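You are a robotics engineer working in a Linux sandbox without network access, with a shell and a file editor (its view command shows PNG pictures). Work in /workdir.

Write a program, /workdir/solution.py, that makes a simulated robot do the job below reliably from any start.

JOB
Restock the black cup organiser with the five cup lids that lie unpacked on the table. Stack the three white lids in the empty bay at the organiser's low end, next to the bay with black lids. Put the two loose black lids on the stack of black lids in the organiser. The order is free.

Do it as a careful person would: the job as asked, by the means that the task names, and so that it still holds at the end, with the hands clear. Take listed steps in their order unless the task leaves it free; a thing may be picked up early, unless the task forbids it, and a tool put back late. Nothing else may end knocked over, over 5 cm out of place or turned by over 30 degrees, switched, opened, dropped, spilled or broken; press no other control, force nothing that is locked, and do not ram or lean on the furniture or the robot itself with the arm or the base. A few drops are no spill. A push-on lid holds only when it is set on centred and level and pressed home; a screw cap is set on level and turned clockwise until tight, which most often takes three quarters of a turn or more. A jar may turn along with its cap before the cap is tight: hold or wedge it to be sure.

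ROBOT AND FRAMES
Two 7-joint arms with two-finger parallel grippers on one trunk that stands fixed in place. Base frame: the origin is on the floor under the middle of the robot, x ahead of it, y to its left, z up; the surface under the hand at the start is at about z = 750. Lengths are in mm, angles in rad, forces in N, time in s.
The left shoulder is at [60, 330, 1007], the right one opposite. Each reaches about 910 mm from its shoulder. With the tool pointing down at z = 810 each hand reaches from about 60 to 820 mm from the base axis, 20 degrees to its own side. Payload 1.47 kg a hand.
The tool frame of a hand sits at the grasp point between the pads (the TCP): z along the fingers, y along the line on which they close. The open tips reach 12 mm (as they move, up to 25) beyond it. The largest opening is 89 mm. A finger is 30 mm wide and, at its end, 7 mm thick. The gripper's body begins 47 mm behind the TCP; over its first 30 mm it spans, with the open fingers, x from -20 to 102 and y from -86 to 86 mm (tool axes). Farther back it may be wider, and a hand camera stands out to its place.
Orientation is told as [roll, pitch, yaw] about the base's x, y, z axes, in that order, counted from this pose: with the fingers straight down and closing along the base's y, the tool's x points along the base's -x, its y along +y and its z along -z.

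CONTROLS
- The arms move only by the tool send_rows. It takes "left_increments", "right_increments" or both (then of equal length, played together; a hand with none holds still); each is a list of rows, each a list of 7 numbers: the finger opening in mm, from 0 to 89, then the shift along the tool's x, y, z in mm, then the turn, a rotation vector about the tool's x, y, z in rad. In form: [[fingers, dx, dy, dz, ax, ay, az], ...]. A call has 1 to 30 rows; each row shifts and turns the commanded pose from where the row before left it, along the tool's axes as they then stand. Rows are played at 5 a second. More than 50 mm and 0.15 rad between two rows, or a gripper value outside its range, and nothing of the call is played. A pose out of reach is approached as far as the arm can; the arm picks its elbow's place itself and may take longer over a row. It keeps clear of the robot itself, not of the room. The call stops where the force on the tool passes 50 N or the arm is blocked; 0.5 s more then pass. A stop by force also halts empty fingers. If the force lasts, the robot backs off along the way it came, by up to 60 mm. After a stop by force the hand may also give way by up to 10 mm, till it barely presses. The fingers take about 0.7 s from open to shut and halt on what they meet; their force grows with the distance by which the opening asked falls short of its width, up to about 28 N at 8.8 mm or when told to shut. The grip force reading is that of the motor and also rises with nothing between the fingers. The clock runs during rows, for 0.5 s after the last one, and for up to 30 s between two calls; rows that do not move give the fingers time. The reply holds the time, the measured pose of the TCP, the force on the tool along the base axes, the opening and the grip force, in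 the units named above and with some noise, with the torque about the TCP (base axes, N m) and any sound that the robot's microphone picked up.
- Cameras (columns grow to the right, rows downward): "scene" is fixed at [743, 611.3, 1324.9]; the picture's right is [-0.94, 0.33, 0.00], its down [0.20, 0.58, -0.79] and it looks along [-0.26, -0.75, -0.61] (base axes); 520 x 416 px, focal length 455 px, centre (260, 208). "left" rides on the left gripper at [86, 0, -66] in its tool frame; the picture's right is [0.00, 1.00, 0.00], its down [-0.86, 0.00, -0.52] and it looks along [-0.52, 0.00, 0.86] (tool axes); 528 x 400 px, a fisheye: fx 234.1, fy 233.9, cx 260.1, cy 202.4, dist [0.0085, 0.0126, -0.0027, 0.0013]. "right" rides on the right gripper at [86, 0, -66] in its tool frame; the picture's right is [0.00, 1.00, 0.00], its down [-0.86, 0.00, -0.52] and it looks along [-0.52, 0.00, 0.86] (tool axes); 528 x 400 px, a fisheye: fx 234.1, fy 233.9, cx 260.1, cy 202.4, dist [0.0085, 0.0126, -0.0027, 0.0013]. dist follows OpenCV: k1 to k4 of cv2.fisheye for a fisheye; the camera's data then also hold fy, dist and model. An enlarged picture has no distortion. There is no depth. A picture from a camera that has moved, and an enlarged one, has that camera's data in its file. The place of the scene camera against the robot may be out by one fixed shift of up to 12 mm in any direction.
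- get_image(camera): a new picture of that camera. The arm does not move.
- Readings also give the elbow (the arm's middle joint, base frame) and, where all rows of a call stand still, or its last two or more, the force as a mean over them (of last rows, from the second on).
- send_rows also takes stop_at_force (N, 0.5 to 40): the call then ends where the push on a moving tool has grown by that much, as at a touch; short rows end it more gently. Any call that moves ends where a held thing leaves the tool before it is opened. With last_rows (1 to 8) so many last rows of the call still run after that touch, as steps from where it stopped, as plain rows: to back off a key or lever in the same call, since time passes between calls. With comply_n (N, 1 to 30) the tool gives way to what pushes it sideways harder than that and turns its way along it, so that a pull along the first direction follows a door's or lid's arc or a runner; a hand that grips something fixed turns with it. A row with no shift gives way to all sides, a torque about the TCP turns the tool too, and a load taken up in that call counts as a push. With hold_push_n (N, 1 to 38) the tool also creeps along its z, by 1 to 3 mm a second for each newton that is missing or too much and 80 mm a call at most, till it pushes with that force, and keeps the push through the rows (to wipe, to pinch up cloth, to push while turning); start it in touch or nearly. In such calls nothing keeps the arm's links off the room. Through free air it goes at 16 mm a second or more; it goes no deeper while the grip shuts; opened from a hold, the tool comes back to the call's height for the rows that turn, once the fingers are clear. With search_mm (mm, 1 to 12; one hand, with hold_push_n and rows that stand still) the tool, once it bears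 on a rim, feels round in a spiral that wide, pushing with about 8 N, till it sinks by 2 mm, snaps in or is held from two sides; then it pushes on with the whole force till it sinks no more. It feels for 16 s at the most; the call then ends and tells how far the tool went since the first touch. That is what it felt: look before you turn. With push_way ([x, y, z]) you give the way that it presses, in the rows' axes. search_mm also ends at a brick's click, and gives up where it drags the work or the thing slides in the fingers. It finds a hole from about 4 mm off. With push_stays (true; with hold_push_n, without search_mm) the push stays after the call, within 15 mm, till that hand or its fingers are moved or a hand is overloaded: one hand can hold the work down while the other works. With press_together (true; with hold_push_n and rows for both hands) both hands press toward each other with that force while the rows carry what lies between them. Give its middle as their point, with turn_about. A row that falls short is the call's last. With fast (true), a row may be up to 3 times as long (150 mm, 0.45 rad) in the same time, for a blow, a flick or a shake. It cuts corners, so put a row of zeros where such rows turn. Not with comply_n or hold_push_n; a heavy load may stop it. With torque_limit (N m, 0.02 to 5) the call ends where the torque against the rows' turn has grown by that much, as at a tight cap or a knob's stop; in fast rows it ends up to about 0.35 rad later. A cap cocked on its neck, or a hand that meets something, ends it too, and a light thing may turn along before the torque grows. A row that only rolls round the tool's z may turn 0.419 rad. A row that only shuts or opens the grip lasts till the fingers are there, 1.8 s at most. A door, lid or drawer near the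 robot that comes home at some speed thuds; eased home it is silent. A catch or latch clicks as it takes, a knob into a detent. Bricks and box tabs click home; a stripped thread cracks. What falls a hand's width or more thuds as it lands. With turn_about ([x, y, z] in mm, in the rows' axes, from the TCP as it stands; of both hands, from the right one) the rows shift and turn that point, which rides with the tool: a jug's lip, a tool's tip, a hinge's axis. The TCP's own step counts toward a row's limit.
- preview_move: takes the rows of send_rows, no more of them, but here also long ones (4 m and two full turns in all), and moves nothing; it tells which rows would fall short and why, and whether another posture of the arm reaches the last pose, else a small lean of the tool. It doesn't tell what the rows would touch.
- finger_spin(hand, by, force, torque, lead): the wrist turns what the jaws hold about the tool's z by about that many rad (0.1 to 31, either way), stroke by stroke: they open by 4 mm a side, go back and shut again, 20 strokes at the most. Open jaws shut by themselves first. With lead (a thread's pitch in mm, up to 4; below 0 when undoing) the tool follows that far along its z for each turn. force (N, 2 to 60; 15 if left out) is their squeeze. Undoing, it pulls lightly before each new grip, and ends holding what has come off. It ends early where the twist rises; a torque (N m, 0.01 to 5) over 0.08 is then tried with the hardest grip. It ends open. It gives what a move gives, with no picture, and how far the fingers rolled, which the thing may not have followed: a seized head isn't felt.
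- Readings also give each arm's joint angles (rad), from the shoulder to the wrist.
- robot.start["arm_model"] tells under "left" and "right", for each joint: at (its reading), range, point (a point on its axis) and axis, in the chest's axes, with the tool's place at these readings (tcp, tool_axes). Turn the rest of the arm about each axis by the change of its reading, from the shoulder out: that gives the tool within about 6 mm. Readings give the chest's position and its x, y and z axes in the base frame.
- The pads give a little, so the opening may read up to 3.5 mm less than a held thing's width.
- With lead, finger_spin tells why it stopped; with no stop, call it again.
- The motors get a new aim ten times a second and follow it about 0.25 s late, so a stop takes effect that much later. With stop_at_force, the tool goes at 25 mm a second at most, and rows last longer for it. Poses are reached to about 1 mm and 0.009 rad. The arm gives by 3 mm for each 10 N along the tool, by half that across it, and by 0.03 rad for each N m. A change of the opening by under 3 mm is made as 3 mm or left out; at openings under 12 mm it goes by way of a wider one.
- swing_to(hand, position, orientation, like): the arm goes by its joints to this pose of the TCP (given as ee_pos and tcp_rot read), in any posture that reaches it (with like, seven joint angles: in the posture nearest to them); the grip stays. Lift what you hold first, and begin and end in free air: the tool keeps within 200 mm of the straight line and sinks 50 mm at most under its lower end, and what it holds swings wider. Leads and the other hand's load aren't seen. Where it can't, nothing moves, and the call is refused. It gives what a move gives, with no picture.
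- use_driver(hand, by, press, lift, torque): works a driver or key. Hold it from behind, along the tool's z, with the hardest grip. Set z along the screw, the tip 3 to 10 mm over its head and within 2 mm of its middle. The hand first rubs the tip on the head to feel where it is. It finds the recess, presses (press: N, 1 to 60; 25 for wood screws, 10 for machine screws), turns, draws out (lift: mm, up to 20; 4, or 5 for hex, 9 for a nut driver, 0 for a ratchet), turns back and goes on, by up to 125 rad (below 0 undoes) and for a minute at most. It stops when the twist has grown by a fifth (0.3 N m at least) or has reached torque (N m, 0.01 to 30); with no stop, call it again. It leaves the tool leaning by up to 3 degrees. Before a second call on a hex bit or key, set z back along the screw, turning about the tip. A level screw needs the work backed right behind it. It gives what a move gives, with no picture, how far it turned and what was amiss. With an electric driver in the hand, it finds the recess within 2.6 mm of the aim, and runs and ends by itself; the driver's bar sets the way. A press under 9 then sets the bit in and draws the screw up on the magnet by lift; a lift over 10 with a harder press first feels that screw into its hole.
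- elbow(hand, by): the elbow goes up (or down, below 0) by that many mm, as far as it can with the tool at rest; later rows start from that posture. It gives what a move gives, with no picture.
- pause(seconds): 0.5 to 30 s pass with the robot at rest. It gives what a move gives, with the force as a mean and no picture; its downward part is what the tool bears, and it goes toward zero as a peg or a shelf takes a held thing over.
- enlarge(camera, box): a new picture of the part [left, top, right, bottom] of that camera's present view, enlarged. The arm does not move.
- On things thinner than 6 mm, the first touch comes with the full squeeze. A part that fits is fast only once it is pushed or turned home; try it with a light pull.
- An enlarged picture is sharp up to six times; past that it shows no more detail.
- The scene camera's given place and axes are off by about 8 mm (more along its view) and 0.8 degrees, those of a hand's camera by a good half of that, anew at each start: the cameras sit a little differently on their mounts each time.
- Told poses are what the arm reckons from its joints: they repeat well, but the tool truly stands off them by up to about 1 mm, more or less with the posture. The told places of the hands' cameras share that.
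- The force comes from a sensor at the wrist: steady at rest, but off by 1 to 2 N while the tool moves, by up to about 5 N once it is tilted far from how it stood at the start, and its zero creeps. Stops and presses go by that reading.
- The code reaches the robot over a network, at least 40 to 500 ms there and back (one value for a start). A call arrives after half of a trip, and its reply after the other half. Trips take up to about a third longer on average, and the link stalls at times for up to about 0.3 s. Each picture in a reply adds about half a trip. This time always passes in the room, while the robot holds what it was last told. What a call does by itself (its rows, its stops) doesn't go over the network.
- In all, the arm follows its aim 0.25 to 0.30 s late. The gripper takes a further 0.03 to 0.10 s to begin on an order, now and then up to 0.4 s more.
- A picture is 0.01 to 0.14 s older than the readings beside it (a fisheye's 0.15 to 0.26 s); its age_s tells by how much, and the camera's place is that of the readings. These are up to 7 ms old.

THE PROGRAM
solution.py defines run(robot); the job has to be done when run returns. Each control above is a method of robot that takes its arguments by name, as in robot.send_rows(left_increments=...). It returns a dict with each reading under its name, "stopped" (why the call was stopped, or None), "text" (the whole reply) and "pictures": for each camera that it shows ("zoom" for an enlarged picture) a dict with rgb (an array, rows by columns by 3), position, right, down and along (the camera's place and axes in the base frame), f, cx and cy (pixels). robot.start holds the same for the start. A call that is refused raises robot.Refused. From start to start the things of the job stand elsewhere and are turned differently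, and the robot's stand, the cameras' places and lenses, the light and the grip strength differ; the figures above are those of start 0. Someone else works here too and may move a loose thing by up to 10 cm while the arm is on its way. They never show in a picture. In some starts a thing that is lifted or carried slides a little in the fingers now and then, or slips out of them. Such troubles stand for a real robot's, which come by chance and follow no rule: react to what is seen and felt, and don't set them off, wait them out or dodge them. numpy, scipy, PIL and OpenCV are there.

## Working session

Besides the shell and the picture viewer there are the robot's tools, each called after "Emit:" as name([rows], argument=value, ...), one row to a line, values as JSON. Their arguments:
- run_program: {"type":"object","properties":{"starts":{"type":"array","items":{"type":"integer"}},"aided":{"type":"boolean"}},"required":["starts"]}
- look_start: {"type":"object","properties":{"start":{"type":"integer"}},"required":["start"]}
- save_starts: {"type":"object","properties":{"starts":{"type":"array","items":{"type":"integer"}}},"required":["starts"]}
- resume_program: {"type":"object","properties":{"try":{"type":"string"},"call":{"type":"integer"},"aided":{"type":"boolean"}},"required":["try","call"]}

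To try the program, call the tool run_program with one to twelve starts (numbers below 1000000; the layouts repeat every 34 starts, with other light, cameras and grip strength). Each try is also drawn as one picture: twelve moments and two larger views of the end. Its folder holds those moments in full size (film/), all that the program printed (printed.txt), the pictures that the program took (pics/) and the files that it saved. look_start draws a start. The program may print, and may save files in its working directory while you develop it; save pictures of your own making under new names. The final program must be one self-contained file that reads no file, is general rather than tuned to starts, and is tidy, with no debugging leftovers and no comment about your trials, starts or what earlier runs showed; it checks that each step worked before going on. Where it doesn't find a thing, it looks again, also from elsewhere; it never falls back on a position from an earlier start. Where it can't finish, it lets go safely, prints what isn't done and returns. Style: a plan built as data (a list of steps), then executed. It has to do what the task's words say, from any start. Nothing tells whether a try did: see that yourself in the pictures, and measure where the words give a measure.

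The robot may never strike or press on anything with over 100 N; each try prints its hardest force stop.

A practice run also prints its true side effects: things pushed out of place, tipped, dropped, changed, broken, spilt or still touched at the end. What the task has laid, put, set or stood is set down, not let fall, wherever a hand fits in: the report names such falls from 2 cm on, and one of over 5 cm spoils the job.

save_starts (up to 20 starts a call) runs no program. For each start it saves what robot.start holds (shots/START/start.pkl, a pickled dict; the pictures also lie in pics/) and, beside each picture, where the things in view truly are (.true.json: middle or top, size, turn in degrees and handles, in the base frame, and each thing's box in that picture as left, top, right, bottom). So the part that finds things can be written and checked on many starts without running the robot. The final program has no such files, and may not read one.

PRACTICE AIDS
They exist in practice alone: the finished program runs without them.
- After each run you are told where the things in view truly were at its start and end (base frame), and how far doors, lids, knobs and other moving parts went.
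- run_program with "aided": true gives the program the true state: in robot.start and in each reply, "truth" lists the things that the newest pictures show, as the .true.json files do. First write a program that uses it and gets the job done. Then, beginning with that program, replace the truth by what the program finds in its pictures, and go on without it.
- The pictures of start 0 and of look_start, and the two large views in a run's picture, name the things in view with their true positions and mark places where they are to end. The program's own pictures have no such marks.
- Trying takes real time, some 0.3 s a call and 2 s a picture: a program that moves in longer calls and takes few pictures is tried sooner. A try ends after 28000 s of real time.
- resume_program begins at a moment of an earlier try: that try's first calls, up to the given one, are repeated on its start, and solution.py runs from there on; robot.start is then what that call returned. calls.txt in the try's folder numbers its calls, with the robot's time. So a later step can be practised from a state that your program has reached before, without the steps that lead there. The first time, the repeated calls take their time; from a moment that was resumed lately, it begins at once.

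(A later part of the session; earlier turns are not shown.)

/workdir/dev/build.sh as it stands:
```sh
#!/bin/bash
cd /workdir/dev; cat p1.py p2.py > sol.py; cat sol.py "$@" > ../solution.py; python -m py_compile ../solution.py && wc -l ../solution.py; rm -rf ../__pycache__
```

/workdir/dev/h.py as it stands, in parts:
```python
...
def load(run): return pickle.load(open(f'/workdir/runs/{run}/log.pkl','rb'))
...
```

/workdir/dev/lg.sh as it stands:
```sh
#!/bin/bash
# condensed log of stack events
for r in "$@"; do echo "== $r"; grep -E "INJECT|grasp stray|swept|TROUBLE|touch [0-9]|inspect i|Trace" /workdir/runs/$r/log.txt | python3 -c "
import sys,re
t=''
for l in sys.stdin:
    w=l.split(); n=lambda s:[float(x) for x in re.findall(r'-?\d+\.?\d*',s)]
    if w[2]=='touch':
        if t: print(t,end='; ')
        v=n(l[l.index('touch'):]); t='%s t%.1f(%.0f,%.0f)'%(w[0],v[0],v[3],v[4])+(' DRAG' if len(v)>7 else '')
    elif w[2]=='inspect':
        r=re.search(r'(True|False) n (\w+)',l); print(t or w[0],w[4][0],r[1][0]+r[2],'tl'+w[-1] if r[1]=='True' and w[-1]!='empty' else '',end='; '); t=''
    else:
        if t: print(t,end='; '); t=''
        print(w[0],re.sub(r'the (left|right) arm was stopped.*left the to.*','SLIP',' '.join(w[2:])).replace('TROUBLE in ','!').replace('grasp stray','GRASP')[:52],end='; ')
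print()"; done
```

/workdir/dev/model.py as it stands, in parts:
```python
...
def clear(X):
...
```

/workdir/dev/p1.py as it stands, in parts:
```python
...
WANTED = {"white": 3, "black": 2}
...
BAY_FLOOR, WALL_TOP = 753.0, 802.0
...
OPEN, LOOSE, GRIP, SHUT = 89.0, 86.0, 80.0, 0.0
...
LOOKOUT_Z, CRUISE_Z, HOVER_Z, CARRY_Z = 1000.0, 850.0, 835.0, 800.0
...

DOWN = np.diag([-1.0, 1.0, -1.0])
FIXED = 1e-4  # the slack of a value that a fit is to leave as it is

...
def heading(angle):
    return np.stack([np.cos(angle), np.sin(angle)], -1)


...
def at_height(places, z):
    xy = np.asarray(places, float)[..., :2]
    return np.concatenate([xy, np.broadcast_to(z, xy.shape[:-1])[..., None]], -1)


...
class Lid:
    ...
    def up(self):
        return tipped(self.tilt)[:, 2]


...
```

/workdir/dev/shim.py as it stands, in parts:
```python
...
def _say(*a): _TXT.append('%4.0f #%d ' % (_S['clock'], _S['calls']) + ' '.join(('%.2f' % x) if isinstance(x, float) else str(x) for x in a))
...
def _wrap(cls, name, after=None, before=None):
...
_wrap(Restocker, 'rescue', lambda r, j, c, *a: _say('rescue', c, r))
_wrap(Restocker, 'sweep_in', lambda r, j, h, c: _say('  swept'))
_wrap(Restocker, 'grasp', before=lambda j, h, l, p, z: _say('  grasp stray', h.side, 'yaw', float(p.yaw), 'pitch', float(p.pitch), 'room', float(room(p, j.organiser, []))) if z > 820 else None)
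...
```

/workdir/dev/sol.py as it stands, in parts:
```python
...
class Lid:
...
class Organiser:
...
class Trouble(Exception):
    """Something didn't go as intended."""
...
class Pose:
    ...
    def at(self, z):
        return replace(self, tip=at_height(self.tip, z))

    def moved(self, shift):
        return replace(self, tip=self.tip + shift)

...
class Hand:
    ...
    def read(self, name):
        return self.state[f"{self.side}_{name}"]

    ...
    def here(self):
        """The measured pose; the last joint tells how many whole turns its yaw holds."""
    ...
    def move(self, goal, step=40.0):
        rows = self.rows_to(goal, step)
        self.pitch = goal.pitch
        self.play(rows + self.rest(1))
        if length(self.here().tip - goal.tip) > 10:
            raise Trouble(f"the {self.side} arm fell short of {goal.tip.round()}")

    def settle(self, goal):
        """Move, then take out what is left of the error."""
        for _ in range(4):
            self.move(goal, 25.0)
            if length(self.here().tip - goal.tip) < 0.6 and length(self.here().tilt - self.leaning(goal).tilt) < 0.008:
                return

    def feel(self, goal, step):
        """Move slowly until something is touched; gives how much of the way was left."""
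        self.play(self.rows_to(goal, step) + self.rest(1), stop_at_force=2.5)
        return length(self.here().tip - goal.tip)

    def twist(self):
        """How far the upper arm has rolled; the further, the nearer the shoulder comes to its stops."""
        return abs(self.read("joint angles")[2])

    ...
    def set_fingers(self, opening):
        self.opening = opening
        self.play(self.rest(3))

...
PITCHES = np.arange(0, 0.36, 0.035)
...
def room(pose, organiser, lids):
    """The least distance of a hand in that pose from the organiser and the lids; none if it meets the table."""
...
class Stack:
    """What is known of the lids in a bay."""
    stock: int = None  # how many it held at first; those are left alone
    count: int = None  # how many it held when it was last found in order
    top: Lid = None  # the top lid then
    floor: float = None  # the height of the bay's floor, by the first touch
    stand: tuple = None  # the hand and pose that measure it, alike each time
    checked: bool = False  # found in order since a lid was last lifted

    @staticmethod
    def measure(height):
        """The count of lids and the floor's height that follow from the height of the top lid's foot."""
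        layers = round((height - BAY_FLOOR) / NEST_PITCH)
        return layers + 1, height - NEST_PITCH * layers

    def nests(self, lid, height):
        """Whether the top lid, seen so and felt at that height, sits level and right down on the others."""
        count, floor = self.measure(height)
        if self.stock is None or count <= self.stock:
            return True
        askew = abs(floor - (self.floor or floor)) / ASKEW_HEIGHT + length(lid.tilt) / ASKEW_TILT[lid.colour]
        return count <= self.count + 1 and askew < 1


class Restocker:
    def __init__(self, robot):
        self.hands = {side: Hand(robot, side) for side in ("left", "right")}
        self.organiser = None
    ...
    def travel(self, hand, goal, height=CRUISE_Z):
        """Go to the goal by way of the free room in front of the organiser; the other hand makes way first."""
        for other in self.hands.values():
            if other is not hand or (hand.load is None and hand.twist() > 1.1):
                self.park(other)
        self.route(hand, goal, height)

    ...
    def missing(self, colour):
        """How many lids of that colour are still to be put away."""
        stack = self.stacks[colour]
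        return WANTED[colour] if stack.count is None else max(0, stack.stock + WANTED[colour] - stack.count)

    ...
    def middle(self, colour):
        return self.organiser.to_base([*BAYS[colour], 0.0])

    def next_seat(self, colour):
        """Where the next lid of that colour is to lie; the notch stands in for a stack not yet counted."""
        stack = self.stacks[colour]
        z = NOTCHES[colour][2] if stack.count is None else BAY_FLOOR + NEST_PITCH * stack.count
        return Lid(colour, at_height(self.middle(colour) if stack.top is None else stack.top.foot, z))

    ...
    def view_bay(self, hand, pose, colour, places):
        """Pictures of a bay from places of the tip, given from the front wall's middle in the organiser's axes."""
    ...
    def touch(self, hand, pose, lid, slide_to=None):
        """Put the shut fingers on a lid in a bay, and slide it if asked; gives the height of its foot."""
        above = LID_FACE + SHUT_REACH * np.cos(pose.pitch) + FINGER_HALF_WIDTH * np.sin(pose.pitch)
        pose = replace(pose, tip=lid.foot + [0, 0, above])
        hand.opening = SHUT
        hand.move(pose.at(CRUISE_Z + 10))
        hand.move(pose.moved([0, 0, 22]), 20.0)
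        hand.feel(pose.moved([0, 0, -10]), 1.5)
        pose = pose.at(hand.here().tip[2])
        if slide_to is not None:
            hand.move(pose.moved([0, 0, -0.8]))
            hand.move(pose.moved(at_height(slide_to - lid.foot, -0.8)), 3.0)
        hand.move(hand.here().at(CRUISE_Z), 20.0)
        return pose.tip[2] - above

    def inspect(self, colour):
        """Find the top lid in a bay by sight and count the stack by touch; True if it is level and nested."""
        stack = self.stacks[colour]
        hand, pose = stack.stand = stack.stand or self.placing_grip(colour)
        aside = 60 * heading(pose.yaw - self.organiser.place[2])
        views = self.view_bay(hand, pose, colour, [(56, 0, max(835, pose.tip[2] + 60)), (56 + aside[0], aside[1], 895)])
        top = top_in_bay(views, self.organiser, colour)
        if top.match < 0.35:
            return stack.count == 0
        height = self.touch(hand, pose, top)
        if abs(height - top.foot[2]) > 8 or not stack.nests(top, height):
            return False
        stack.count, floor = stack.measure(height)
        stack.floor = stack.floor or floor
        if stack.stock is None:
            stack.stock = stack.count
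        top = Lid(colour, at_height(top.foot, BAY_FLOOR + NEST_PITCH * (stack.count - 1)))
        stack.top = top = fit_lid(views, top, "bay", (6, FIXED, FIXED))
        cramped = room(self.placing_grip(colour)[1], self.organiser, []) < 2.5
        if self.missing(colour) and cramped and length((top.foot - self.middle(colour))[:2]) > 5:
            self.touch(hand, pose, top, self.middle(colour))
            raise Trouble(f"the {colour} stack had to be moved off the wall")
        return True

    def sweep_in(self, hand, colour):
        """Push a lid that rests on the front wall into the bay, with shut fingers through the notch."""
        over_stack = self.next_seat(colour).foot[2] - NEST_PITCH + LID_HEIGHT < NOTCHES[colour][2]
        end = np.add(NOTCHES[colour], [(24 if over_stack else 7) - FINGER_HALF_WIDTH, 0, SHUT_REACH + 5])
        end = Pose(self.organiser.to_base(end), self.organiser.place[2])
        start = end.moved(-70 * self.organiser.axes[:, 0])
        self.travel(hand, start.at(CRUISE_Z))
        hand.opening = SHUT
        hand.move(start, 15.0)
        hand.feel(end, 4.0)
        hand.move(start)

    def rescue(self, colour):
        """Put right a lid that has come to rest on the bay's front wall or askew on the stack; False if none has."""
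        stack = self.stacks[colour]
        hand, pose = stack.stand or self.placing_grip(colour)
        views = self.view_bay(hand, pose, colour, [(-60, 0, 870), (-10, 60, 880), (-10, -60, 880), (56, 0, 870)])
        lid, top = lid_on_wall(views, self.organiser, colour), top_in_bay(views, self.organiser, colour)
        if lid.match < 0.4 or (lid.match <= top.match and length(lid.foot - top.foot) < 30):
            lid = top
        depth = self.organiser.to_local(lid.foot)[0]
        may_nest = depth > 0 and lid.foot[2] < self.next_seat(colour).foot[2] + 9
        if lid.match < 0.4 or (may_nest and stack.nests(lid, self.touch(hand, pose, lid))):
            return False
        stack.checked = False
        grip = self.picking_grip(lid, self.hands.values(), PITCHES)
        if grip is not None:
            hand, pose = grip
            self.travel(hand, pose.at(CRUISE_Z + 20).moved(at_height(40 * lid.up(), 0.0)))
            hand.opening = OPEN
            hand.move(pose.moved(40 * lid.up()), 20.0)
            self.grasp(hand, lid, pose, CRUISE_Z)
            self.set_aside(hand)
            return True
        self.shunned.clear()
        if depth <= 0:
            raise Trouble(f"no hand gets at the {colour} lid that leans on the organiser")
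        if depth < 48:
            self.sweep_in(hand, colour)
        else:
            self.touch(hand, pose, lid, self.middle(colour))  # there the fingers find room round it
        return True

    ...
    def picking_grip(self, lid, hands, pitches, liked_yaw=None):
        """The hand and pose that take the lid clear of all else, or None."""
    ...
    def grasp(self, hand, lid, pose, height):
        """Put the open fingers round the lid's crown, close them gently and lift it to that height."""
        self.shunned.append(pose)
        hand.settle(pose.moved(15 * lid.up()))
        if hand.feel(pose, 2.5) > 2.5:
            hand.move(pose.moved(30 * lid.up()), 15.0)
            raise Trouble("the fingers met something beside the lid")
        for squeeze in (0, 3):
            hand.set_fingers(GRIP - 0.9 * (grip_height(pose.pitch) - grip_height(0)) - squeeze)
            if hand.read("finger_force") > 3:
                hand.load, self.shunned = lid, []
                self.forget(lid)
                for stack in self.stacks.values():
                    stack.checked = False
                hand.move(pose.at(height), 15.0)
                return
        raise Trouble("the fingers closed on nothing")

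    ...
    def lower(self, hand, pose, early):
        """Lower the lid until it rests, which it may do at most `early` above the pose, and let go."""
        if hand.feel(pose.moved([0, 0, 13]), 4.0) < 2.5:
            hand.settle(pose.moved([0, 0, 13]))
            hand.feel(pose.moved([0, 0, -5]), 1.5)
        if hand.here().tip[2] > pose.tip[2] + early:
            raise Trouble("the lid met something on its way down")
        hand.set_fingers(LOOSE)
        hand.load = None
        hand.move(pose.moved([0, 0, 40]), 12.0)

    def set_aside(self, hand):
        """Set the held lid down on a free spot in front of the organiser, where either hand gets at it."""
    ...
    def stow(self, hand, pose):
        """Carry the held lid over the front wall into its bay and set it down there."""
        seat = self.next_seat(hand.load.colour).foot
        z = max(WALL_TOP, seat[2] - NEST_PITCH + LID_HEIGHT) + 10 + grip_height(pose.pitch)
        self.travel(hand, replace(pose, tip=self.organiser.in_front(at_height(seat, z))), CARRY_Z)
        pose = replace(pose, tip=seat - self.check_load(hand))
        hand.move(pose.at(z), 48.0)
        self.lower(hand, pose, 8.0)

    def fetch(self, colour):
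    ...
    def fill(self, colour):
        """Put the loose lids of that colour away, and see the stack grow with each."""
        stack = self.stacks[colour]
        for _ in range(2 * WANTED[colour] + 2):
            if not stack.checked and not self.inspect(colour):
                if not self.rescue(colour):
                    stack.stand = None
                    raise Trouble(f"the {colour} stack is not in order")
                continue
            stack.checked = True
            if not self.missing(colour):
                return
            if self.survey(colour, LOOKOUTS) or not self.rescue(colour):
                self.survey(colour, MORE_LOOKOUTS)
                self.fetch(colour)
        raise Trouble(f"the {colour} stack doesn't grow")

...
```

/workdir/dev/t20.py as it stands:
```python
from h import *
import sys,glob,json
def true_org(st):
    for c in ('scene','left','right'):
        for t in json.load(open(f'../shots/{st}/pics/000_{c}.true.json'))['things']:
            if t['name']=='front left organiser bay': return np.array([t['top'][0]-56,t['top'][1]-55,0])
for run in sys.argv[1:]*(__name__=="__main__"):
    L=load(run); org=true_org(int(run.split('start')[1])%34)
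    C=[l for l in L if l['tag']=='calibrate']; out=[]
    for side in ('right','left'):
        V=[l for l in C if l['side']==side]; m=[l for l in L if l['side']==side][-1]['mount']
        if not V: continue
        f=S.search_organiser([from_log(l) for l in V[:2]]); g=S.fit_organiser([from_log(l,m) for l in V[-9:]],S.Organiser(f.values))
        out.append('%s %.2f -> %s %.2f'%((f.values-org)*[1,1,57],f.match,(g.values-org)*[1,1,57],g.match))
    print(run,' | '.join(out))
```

```bash
cd /workdir/dev; python - <<'E'
p=open('p2.py').read()
def rep(a,b):
    global p
    assert p.count(a)==1,(p.count(a),a); p=p.replace(a,b)
rep('''    def twist(self):''','''    def ease_to(self, goal, up, beyond):
        """Feel the way down to the goal and at most `beyond` past it; gives how far above it the tip stopped."""
        near = goal.moved(15 * up)
        if self.feel(near, 4.0) < 2.5:
            self.settle(near)
            self.feel(goal.moved(-beyond * up), 1.5)
        return (self.here().tip - goal.tip) @ up

    def withdraw(self):
        """Raise the shut fingers well over the bays and open them."""
        self.move(self.here().at(CRUISE_Z + 10), 20.0)
        self.set_fingers(LOOSE)

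    def twist(self):''')
rep('''    checked: bool = False  # found in order since a lid was last lifted
''','''    checked: bool = False  # found in order since a lid was last lifted
    by_hand: int = 0  # how many it held when a hand last set a lid down on it
''')
rep('''        return count <= self.count + 1 and askew < 1
''','''        return count <= self.count + 1 and askew < 1

    def top_fell_in(self):
        """Whether the top lid got there by slipping out of the fingers, from well above."""
        return self.count > max(self.stock, self.by_hand) and self.top.foot[2] < WALL_TOP - 25
''')
rep('''        hand.move(pose.moved([0, 0, 22]), 20.0)
        hand.feel(pose.moved([0, 0, -10]), 1.5)
        pose = pose.at(hand.here().tip[2])
''','''        pose = pose.moved(hand.ease_to(pose, UP, 10.0) * UP)
''')
rep('''        hand.move(hand.here().at(CRUISE_Z), 20.0)
        return pose.tip[2] - above''','''        hand.withdraw()
        return pose.tip[2] - above''')
rep('''        aside = 60 * heading(pose.yaw - self.organiser.place[2])
        views = self.view_bay(hand, pose, colour, [(56, 0, max(835, pose.tip[2] + 60)), (56 + aside[0], aside[1], 895)])
''','''        x, y = 60 * heading(pose.yaw - self.organiser.place[2])
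        views = self.view_bay(hand, pose, colour, [(56, 0, max(CRUISE_Z, pose.tip[2] + 60)), (56 + x, y, 895)])
''')
rep('''        hand.feel(end, 4.0)
        hand.move(start)
''','''        hand.feel(end, 4.0)
        hand.move(start)
        hand.withdraw()

    def take_stray(self, lid, height):
        """Lift a lid that lies in or on the organiser; gives the hand and its grip, or None if no hand gets at it."""
        grip = self.picking_grip(lid, self.hands.values(), PITCHES)
        if grip is None:
            self.shunned.clear()
            return None
        hand, pose = grip
        before = pose.moved(40 * lid.up())
        self.travel(hand, before.at(CRUISE_Z + 20))
        hand.opening = OPEN
        if hand.feel(before, 5.0) > 2.5:
            self.shunned.append(pose)
            raise Trouble("the fingers met something above the lid")
        self.grasp(hand, lid, pose, height)
        return grip

    def reseat(self, colour):
        """Lift the lid that fell onto its stack, and set it down properly."""
        stack = self.stacks[colour]
        stack.checked = False
        grip = self.take_stray(stack.top, stack.top.foot[2] + 26)
        if grip is None:
            self.touch(*stack.stand, stack.top, self.middle(colour))
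        else:
            self.lower(*grip, 8.0)
            stack.by_hand = stack.count
''')
rep("if lid.match < 0.4 or (lid.match <= top.match","if lid.match < 0.55 or (lid.match <= top.match")
rep("may_nest = depth > 0 and","may_nest = depth > 40 and")
rep('''        grip = self.picking_grip(lid, self.hands.values(), PITCHES)
        if grip is not None:
            hand, pose = grip
            self.travel(hand, pose.at(CRUISE_Z + 20).moved(at_height(40 * lid.up(), 0.0)))
            hand.opening = OPEN
            hand.move(pose.moved(40 * lid.up()), 20.0)
            self.grasp(hand, lid, pose, CRUISE_Z)
            self.set_aside(hand)
            return True
        self.shunned.clear()
        if depth <= 0:
            raise Trouble(f"no hand gets at the {colour} lid that leans on the organiser")
        if depth < 48:
''','''        grip = self.take_stray(lid, CRUISE_Z)
        if grip is not None:
            self.set_aside(grip[0])
        elif depth <= 0:
            raise Trouble(f"no hand gets at the {colour} lid that leans on the organiser")
        elif depth < 48:
''')
rep('''        hand.settle(pose.moved(15 * lid.up()))
        if hand.feel(pose, 2.5) > 2.5:
            hand.move(pose.moved(30 * lid.up()), 15.0)
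''','''        if hand.ease_to(pose, lid.up(), 0.0) > 2.5:
            hand.move(hand.here().moved(25 * lid.up()), 15.0)
''')
rep('''                    stack.checked = False
                hand.move(pose.at(height), 15.0)''','''                    stack.checked, stack.by_hand = False, min(stack.by_hand, stack.count or 0)
                hand.move(pose.at(height), 15.0)''')
rep('''        if hand.feel(pose.moved([0, 0, 13]), 4.0) < 2.5:
            hand.settle(pose.moved([0, 0, 13]))
            hand.feel(pose.moved([0, 0, -5]), 1.5)
        if hand.here().tip[2] > pose.tip[2] + early:
''','''        if hand.ease_to(pose, UP, 5.0) > early:
''')
rep('''        """Carry the held lid over the front wall into its bay and set it down there."""
        seat = self.next_seat(hand.load.colour).foot
''','''        """Carry the held lid slowly over the front wall into its bay and set it down there."""
        stack, seat = self.stacks[hand.load.colour], self.next_seat(hand.load.colour).foot
''')
rep('''        hand.move(pose.at(z), 48.0)
        self.lower(hand, pose, 8.0)
''','''        if hand.feel(pose.at(z), 5.0) > 2.5:
            raise Trouble("the lid met something on its way in")
        self.lower(hand, pose, 8.0)
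        stack.by_hand = stack.count + 1
''')
rep('''            stack.checked = True
            if not self.missing(colour):
                return
            if self.survey''','''            stack.checked = True
            if stack.top_fell_in():
                self.reseat(colour)
            elif not self.missing(colour):
                return
            elif self.survey''')
rep("range(2 * WANTED[colour] + 2)","range(3 * WANTED[colour] + 2)")
open('p2.py','w').write(p)
p=open('p1.py').read()
rep("DOWN = np.diag([-1.0, 1.0, -1.0])\n","UP, DOWN = np.array([0.0, 0.0, 1.0]), np.diag([-1.0, 1.0, -1.0])  # a direction, and the axes of a hanging tool\n")
open('p1.py','w').write(p)
p=open('shim.py').read()
rep("_wrap(Restocker, 'sweep_in'","_wrap(Restocker, 'reseat', lambda r, j, c: _say('  swept RESEAT', j.stacks[c].by_hand))\n_wrap(Restocker, 'sweep_in'")
open('shim.py','w').write(p)
E
./build.sh shim.py; awk 'length>120{print FILENAME": "FNR": "length}' sol.py; grep -n "def fill" -A22 p2.py
```

```text
1233 ../solution.py
615:    def fill(self, colour):
616-        """Put the loose lids of that colour away, and see the stack grow with each."""
617-        stack = self.stacks[colour]
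618-        for _ in range(3 * WANTED[colour] + 2):
619-            if not stack.checked and not self.inspect(colour):
620-                if not self.rescue(colour):
621-                    stack.stand = None
622-                    raise Trouble(f"the {colour} stack is not in order")
623-                continue
624-            stack.checked = True
625-            if stack.top_fell_in():
626-                self.reseat(colour)
627-            elif not self.missing(colour):
628-                return
629-            elif self.survey(colour, LOOKOUTS) or not self.rescue(colour):
630-                self.survey(colour, MORE_LOOKOUTS)
631-                self.fetch(colour)
632-        raise Trouble(f"the {colour} stack doesn't grow")
633-
634-    def recover(self):
635-        """Get the hands empty after trouble."""
636-        for hand in self.hands.values():
637-            if hand.load is not None and hand.grips():
```

Emit:
resume_program(try="032_start111", call=66, aided=true)

```text
start 111: the program ran to its end; ended at 736 s after 334 calls; force stops 0; side effects: none; picture: runs/035_start111/film.png
truly, at the start (base frame, mm): cup lid middle [486.0, 141.0, 758.0], turned -115.0 degrees; front left organiser bay top [646.0, 13.0, 753.0], turned -90.0 degrees; cup lid middle [399.0, -15.0, 758.0], turned -8.0 degrees; cup lid middle [328.0, -198.0, 758.0], turned 147.0 degrees; cup lid middle [591.0, -260.0, 758.0], turned 156.0 degrees; cup lid middle [651.0, 156.0, 758.0], turned 167.0 degrees; cup lid middle [646.0, -113.0, 785.0], turned 30.0 degrees; cup lid middle [646.0, -113.0, 791.0], turned 120.0 degrees; plastic bag middle [430.0, 348.0, 765.0]; wooden tray middle [428.0, 336.0, 758.0], turned -90.0 degrees; paper cup middle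 [826.0, -113.0, 923.0], turned 112.0 degrees; paper cup middle [826.0, -113.0, 907.0], turned 157.0 degrees; paper cup middle [826.0, -113.0, 892.0], turned -158.0 degrees; paper cup middle [826.0, -113.0, 876.0], turned -113.0 degrees; cup organiser middle [735.0, -42.0, 818.0], turned -90.0 degrees; paper cup middle [826.0, -8.0, 907.0], turned 67.0 degrees
truly, at the end (base frame, mm): cup lid middle [651.0, 18.0, 767.0], turned -111.0 degrees; front left organiser bay top [646.0, 13.0, 753.0], turned -90.0 degrees; cup lid middle [651.0, 18.0, 774.0], turned 147.0 degrees; cup lid middle [648.0, -112.0, 797.0], turned 160.0 degrees; front right organiser bay top [646.0, -113.0, 753.0], turned -90.0 degrees; cup lid middle [648.0, -112.0, 803.0], turned 162.0 degrees; cup lid middle [648.0, -112.0, 761.0], turned 30.0 degrees; cup lid middle [648.0, -112.0, 767.0], turned 120.0 degrees; cup lid middle [648.0, -112.0, 773.0], turned -150.0 degrees; cup lid middle [648.0, -112.0, 779.0], turned -60.0 degrees; cup lid middle [648.0, -112.0, 785.0], turned 30.0 degrees; cup lid middle [648.0, -112.0, 791.0], turned 120.0 degrees; plastic bag middle [430.0, 348.0, 765.0]; wooden tray middle [428.0, 336.0, 758.0], turned -90.0 degrees
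stack the white lids: the lid met something on its way down
All five lids are stacked.
```

Emit:
resume_program(try="032_start105", call=155, aided=true)

```text
start 105: the program ran to its end; ended at 1318 s after 456 calls; force stops 0; side effects: none; picture: runs/036_start105/film.png
truly, at the start (base frame, mm): cup lid middle [560.0, 221.0, 758.0], turned -107.0 degrees; front left organiser bay top [696.0, 63.0, 753.0], turned -90.0 degrees; cup lid middle [401.0, 49.0, 758.0], turned -76.0 degrees; cup lid middle [393.0, -139.0, 758.0], turned 126.0 degrees; cup lid middle [576.0, -305.0, 758.0], turned 173.0 degrees; cup lid middle [719.0, 232.0, 758.0], turned -177.0 degrees; cup lid middle [696.0, -63.0, 785.0], turned 30.0 degrees; cup lid middle [696.0, -63.0, 791.0], turned 120.0 degrees; plastic bag middle [480.0, 398.0, 765.0]; wooden tray middle [478.0, 386.0, 758.0], turned -90.0 degrees
truly, at the end (base frame, mm): front left organiser bay top [696.0, 63.0, 753.0], turned -90.0 degrees; cup lid middle [700.0, 67.0, 767.0], turned -70.0 degrees; cup lid middle [700.0, 67.0, 773.0], turned 130.0 degrees; cup lid middle [695.0, -62.0, 797.0], turned 169.0 degrees; front right organiser bay top [695.0, -63.0, 753.0], turned -90.0 degrees; cup lid middle [695.0, -62.0, 803.0], turned -78.0 degrees; cup lid middle [695.0, -62.0, 761.0], turned 30.0 degrees; cup lid middle [695.0, -62.0, 767.0], turned 120.0 degrees; cup lid middle [695.0, -62.0, 773.0], turned -150.0 degrees; cup lid middle [695.0, -62.0, 779.0], turned -60.0 degrees; cup lid middle [695.0, -62.0, 785.0], turned 30.0 degrees; cup lid middle [695.0, -62.0, 791.0], turned 120.0 degrees; plastic bag middle [480.0, 398.0, 765.0]; wooden tray middle [478.0, 386.0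, 758.0], turned -90.0 degrees
stack the black lids: the left arm was stopped: stopped in row 6 (left hand): the held thing left the tool; the commanded pose is now the measured one
stack the black lids: the right arm was stopped: stopped in row 12 (right hand): the held thing left the tool; the commanded pose is now the measured one
stack the black lids: the right arm was stopped: stopped in row 4 (right hand): the held thing left the tool; the commanded pose is now the measured one
All five lids are stacked.
```

```bash
cd /workdir/dev; ./lg.sh $(ls ../runs | tail -2); python - <<'E'
from h import *
from sol import *
from t20 import true_org
class R: pass
r=R(); r.start=pickle.load(open('../shots/0/start.pkl','rb'))
for o in sorted({tuple(np.round(true_org(k),0)) for k in range(34)}):
    j=Restocker(r); j.organiser=Organiser(o); out=[]
    for n in range(3):
        g=j.picking_grip(Lid('white',at_height(j.middle('white'),753+6*n)),j.hands.values(),PITCHES)
        out.append('%s %.1f'%(g[0].side[0],room(g[1],j.organiser,[])) if g else None)
    print(np.array(o),out)
E
```

```text
== 035_start111
222 t753.1(-0,1) w T1 tl0; 251 swept RESEAT 1; 275 t753.2(-0,0) w T1 tl0; 305 !lower the lid met something on its way down; 344 t753.3(0,0) w T1 tl0; 410 t759.3(-1,-0) w T2 tl0; 480 t765.8(-0,0) w T3 tl1; 511 t783.4(-0,0) b T6 tl0; 579 t788.9(0,0) b T7 tl0; 700 t795.1(0,0) b T8 tl0; 730 t765.6(-1,-0) w T3 tl1; 
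== 036_start105
433 t760.4(-0,-0) w F0 ; 481 t760.2(-1,-1); 491 GRASP left yaw 0.61 pitch 0.11 room 7.45; 545 t753.9(-0,-0) w T1 tl0; 576 swept RESEAT 1; 604 t753.8(0,1) w T1 tl0; 681 t760.2(-0,1) w T2 tl0; 754 t765.9(-0,0) w T3 tl0; 786 t782.3(0,2) b T6 tl0; 862 t787.9(0,2) b T7 tl0; 891 !fill SLIP; 926 t787.9(-0,2) b T7 tl0; 1021 !fill SLIP; 1059 t788.2(-0,2) b T7 tl0; 1134 GRASP right yaw -3.12 pitch 0.35 room 16.20; 1148 !rescue SLIP; 1180 t788.1(0,2) b T7 tl0; 1276 t793.9(-0,2) b T8 tl0; 1312 t765.8(-1,0) w T3 tl0; 
[590. -42.   0.] ['l 5.5', 'l 7.6', 'l 8.5']
[590.   8.   0.] ['l 5.2', 'l 7.9', 'l 7.0']
[590.  58.   0.] ['l 5.2', 'l 7.9', 'l 7.7']
[640.   8.   0.] ['l 5.4', 'l 7.7', 'l 8.4']
[640.  58.   0.] ['l 4.5', 'l 7.9', 'l 7.9']
[690. -42.   0.] ['l 4.8', 'l 6.5', 'l 6.9']
[690.   8.   0.] ['l 4.4', 'l 7.2', 'l 7.9']
[690.  58.   0.] ['l 5.1', 'l 7.8', 'l 7.8']
```

```bash
cd /workdir; cut -c1-210 runs/035_start111/log.txt | sed -n 4,34p; echo; cut -c1-210 runs/036_start105/log.txt | sed -n 1,20p
```

```text
 222 #51 inspect i19 white org [589.8 -41.5   0.1] True n 1 [649.6  18.6 753. ] [0. 0.] 0.97 err [-0.4  0.6  0.5] tilt 0
 240 #59    fingers 80.00 82.40 7.10 tip [649.4  19.  763.7] closeup 0.97 [  0.2  -0.4 -10.7]
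 242 #60   lower left [649.6  18.6 763.3] yaw 0.56 pitch 0.07 room 3.25
 247 #63    stop left [649.1, 18.0, 777.8] [-0.2, -0.1, -0.2] touch 
 251 #65   swept RESEAT 1
 275 #79   touch 753.2 seen 752.3 true 752.50 tilt [-0.4  0.2] 0.98 pitch 0.11
 275 #79 inspect i21 white org [589.8 -41.7   0. ] True n 1 [650.1  18.7 753. ] [0. 0.] 0.98 err [0.1 0.7 0.5] tilt 0
 275 #79 pick left white [485.6 141.6 750. ] yaw 0.58 pitch 0.14 room 64.18
 281 #83   centre i22 step [-0.4 -0.4] err [-0.8  0.2] 0.85
 293 #91    fingers 80.00 82.90 7.50 tip [485.3 141.1 760.2] closeup 0.66 [  0.5   0.1 -10.9]
 296 #94   load i24 [-1.5 -2.2 -8. ] true [  0.5  -0.4 -10. ] tilt 0 fit [3.3 0.4] 0.31 lean [-0.2 -0.2] 82.90 8.40
 304 #95   lower left [650.8  19.8 768.2] yaw 0.56 pitch 0.14 room 6.82
 305 #96    stop left [649.3, 18.2, 827.8] [0.1, 0.3, -0.5] touch 
 305 #96 TROUBLE in lower the lid met something on its way down
 310 #99   lower left [469.7  -1.7 760.3] yaw 0.57 pitch 0.14 room 80.65
 317 #102    stop left [467.8, -2.7, 774.9] [0.0, 0.1, -0.2] touch 
 344 #117   touch 753.3 seen 752.8 true 752.50 tilt [0.  0.3] 0.98 pitch 0.11
 344 #117 inspect i26 white org [590.1 -41.   -0. ] True n 1 [650.4  18.9 753. ] [0. 0.] 0.97 err [-0.6  0.9  0.5] tilt 0
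 344 #117 pick left white [469.7  -1.7 750. ] yaw 0.57 pitch 0.11 room 80.19
 349 #121   centre i27 step [ 0.2 -0.4] err [-0.1 -0.1] 0.75
 363 #130    fingers 80.00 82.90 7.80 tip [469.3  -2.  760.2] closeup 0.84 [  0.3   0.2 -10.2]
 366 #133   load i29 [  0.4   0.1 -10.5] true [  0.8   0.  -10. ] tilt 1 fit [-0.9 -0.4] 0.67 lean [-0.1  0.2] 82.90 9.50
 373 #134   lower left [650.2  18.8 769.4] yaw 0.56 pitch 0.11 room 6.90
 382 #138    stop left [649.6, 17.9, 784.9] [-0.1, 0.6, -0.4] touch 
 410 #154   touch 759.3 seen 758.3 true 758.50 tilt [-1.1 -0. ] 0.98 pitch 0.11
 410 #154 inspect i31 white org [590.1 -41.   -0. ] True n 2 [650.8  18.4 759. ] [-0.  0.] 0.98 err [-0.2  0.4  0.5] tilt 0
 410 #154 pick left white [ 328.8 -198.3  750. ] yaw 0.50 pitch 0.07 room 208.36
 416 #158   centre i32 step [-0.8  0.6] err [-0.   0.3] 0.97
 430 #167    fingers 80.00 82.90 7.80 tip [ 328.4 -198.   760.8] closeup 0.69 [ -0.4  -0.2 -10.6]
 434 #170   load i34 [  0.1  -0.3 -10.9] true [  0.7  -1.  -10.3] tilt 0 fit [-1.1 -1. ] 0.72 lean [-0.1  0.1] 82.90 7.10
 441 #171   lower left [650.8  18.6 775.6] yaw 0.51 pitch 0.07 room 8.21

 355 #20 cal right [-0.1  0.7  0.1 -0.7  0.4 -9. ] org [639.2   6.8  -0. ] [('w', [391, -140, 744], 0.9), ('b', [575, -306, 750], 0.9)]
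 397 #39 cal left [ 0.   0.1 -0.1 -0.1  3.6 -4.1] org [640.8   7.4  -0.2] [('w', [394, -140, 747], 0.94), ('b', [719, 231, 751], 0.99), ('b', [575, -306, 750], 0.9)]
 433 #52   touch 760.4 seen 759.6 true 759.50 tilt [-0.2 -0.3] 0.98 pitch 0.11
 433 #52 inspect i19 white org [640.5   7.4  -0. ] False n 0 empty
 447 #63   wall i23 [-48.1  89.4 760.6] [-0.4 34.6] 0.38 err [-104.6   31.4   -0.5] 1
 481 #71   touch 760.2 seen 759.4 true 759.50 tilt [-0.8 -0.6] 0.97 pitch 0.11
 491 #75   grasp stray left yaw 0.61 pitch 0.11 room 7.45
 500 #79    fingers 80.00 84.50 13.30 tip [698.5  68.1 770.3] closeup 0.09 [ 0.7 13.4 30.4]
 506 #82   lower left [500.5   7.1 760.3] yaw 0.61 pitch 0.11 room 96.23
 514 #85    stop left [499.2, 5.5, 772.7] [1.0, 0.0, 0.4] touch 
 518 #87 rescue white True
 545 #100   touch 753.9 seen 752.9 true 752.50 tilt [-0.3 -0.1] 0.99 pitch 0.11
 545 #100 inspect i25 white org [640.6   7.5   0. ] True n 1 [698.9  68.6 753. ] [-0. -0.] 0.99 err [-0.1 -0.4  0.5] tilt 0
 564 #108    fingers 80.00 82.90 12.40 tip [699.9  68.3 763.3] closeup 0.99 [ -1.    0.3 -10.3]
 566 #109   lower left [698.9  68.6 763.3] yaw 0.56 pitch 0.11 room 4.34
 573 #112    stop left [697.7, 67.7, 777.6] [1.0, -0.3, 0.6] touch 
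 576 #114   swept RESEAT 1
 604 #128   touch 753.8 seen 753.2 true 752.50 tilt [0.  0.7] 0.97 pitch 0.11
 604 #128 inspect i27 white org [640.7   7.5   0. ] True n 1 [698.9  68.1 753. ] [0. 0.] 0.96 err [-0.1 -0.9  0.5] tilt 0
 604 #128 pick left white [500.5   7.1 750. ] yaw 0.57 pitch 0.11 room 99.12
```

View /workdir/runs/036_start105/film.png

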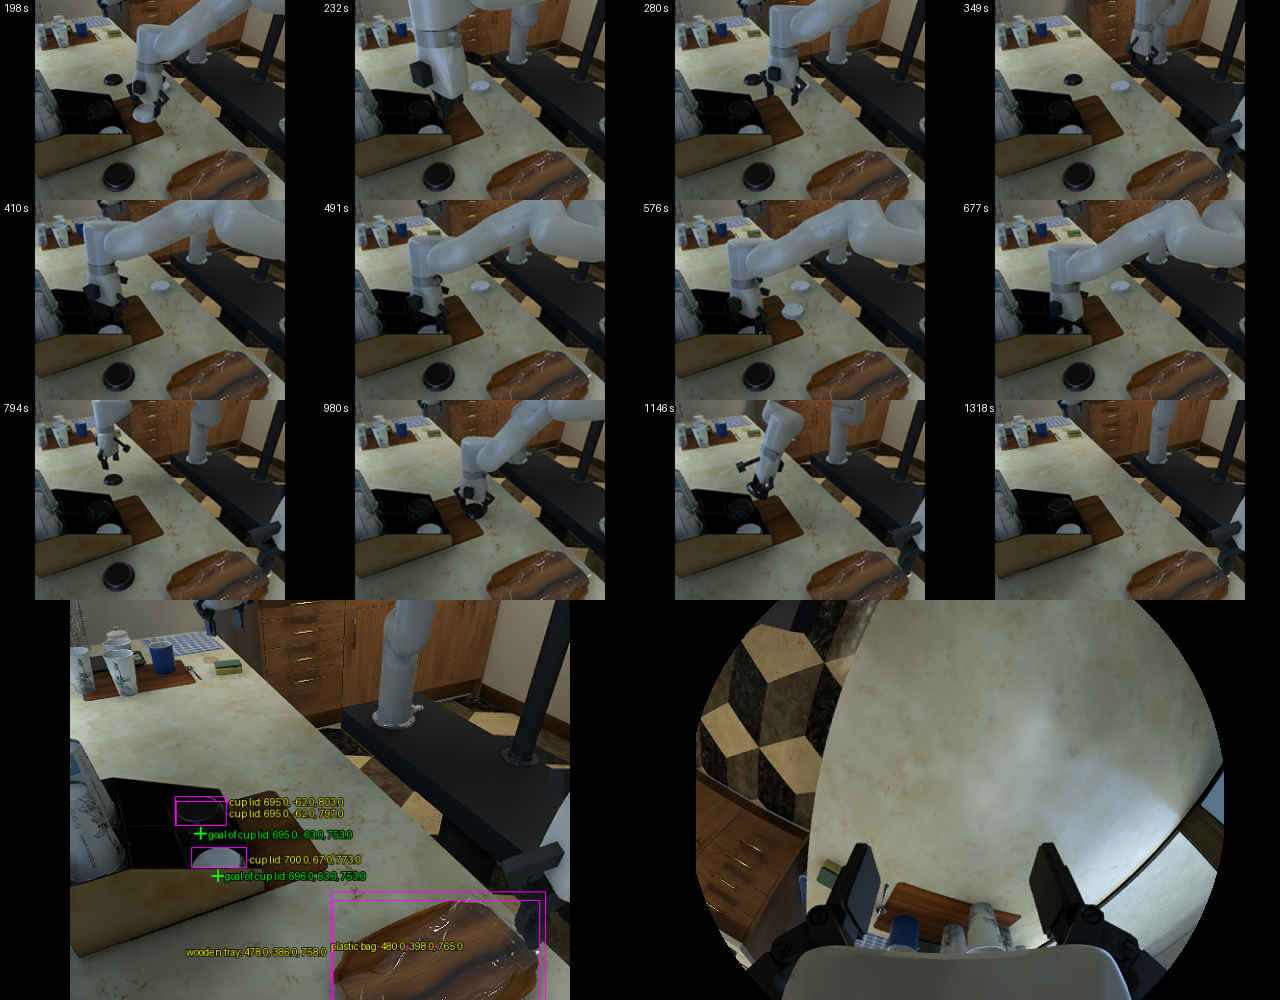

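```bash
cd /workdir; ls; ls dev; wc -l dev/p1.py dev/p2.py solution.py; cat dev/build.sh
```

```text
dev
pics
runs
shots
solution.py
start0
base.py
build.sh
cam.py
g.py
h.py
hole_mounts.pkl
known.py
lg.sh
m1.png
m2.png
model.py
mont.py
motion.py
mounts.pkl
p1.py
p1_c4.py
p1_c5.py
p1_old.py
p2.py
p2_c4.py
p2_c5.py
p2_old.py
pp.sh
search.py
sheet.py
shim.py
sol.py
sol_prev.py
sol_v1.py
strays.pkl
summ.py
t1.py
t10.py
t11.py
t12.py
t13.py
t14.py
t15.py
t16.py
t17.py
t18.py
t19.py
t2.py
t20.py
t21.py
t22.py
t23.py
t24.py
t25.py
t26.py
t27.py
t28.py
t29.py
t3.py
t4.py
t5.py
t6.py
t7.py
t8.py
t9.py
true_mounts.pkl
vis.py
x1.py
x2.py
x3.py
x4.py
x5.py
   471 dev/p1.py
   685 dev/p2.py
  1233 solution.py
  2389 total
#!/bin/bash
cd /workdir/dev; cat p1.py p2.py > sol.py; cat sol.py "$@" > ../solution.py; python -m py_compile ../solution.py && wc -l ../solution.py; rm -rf ../__pycache__
```

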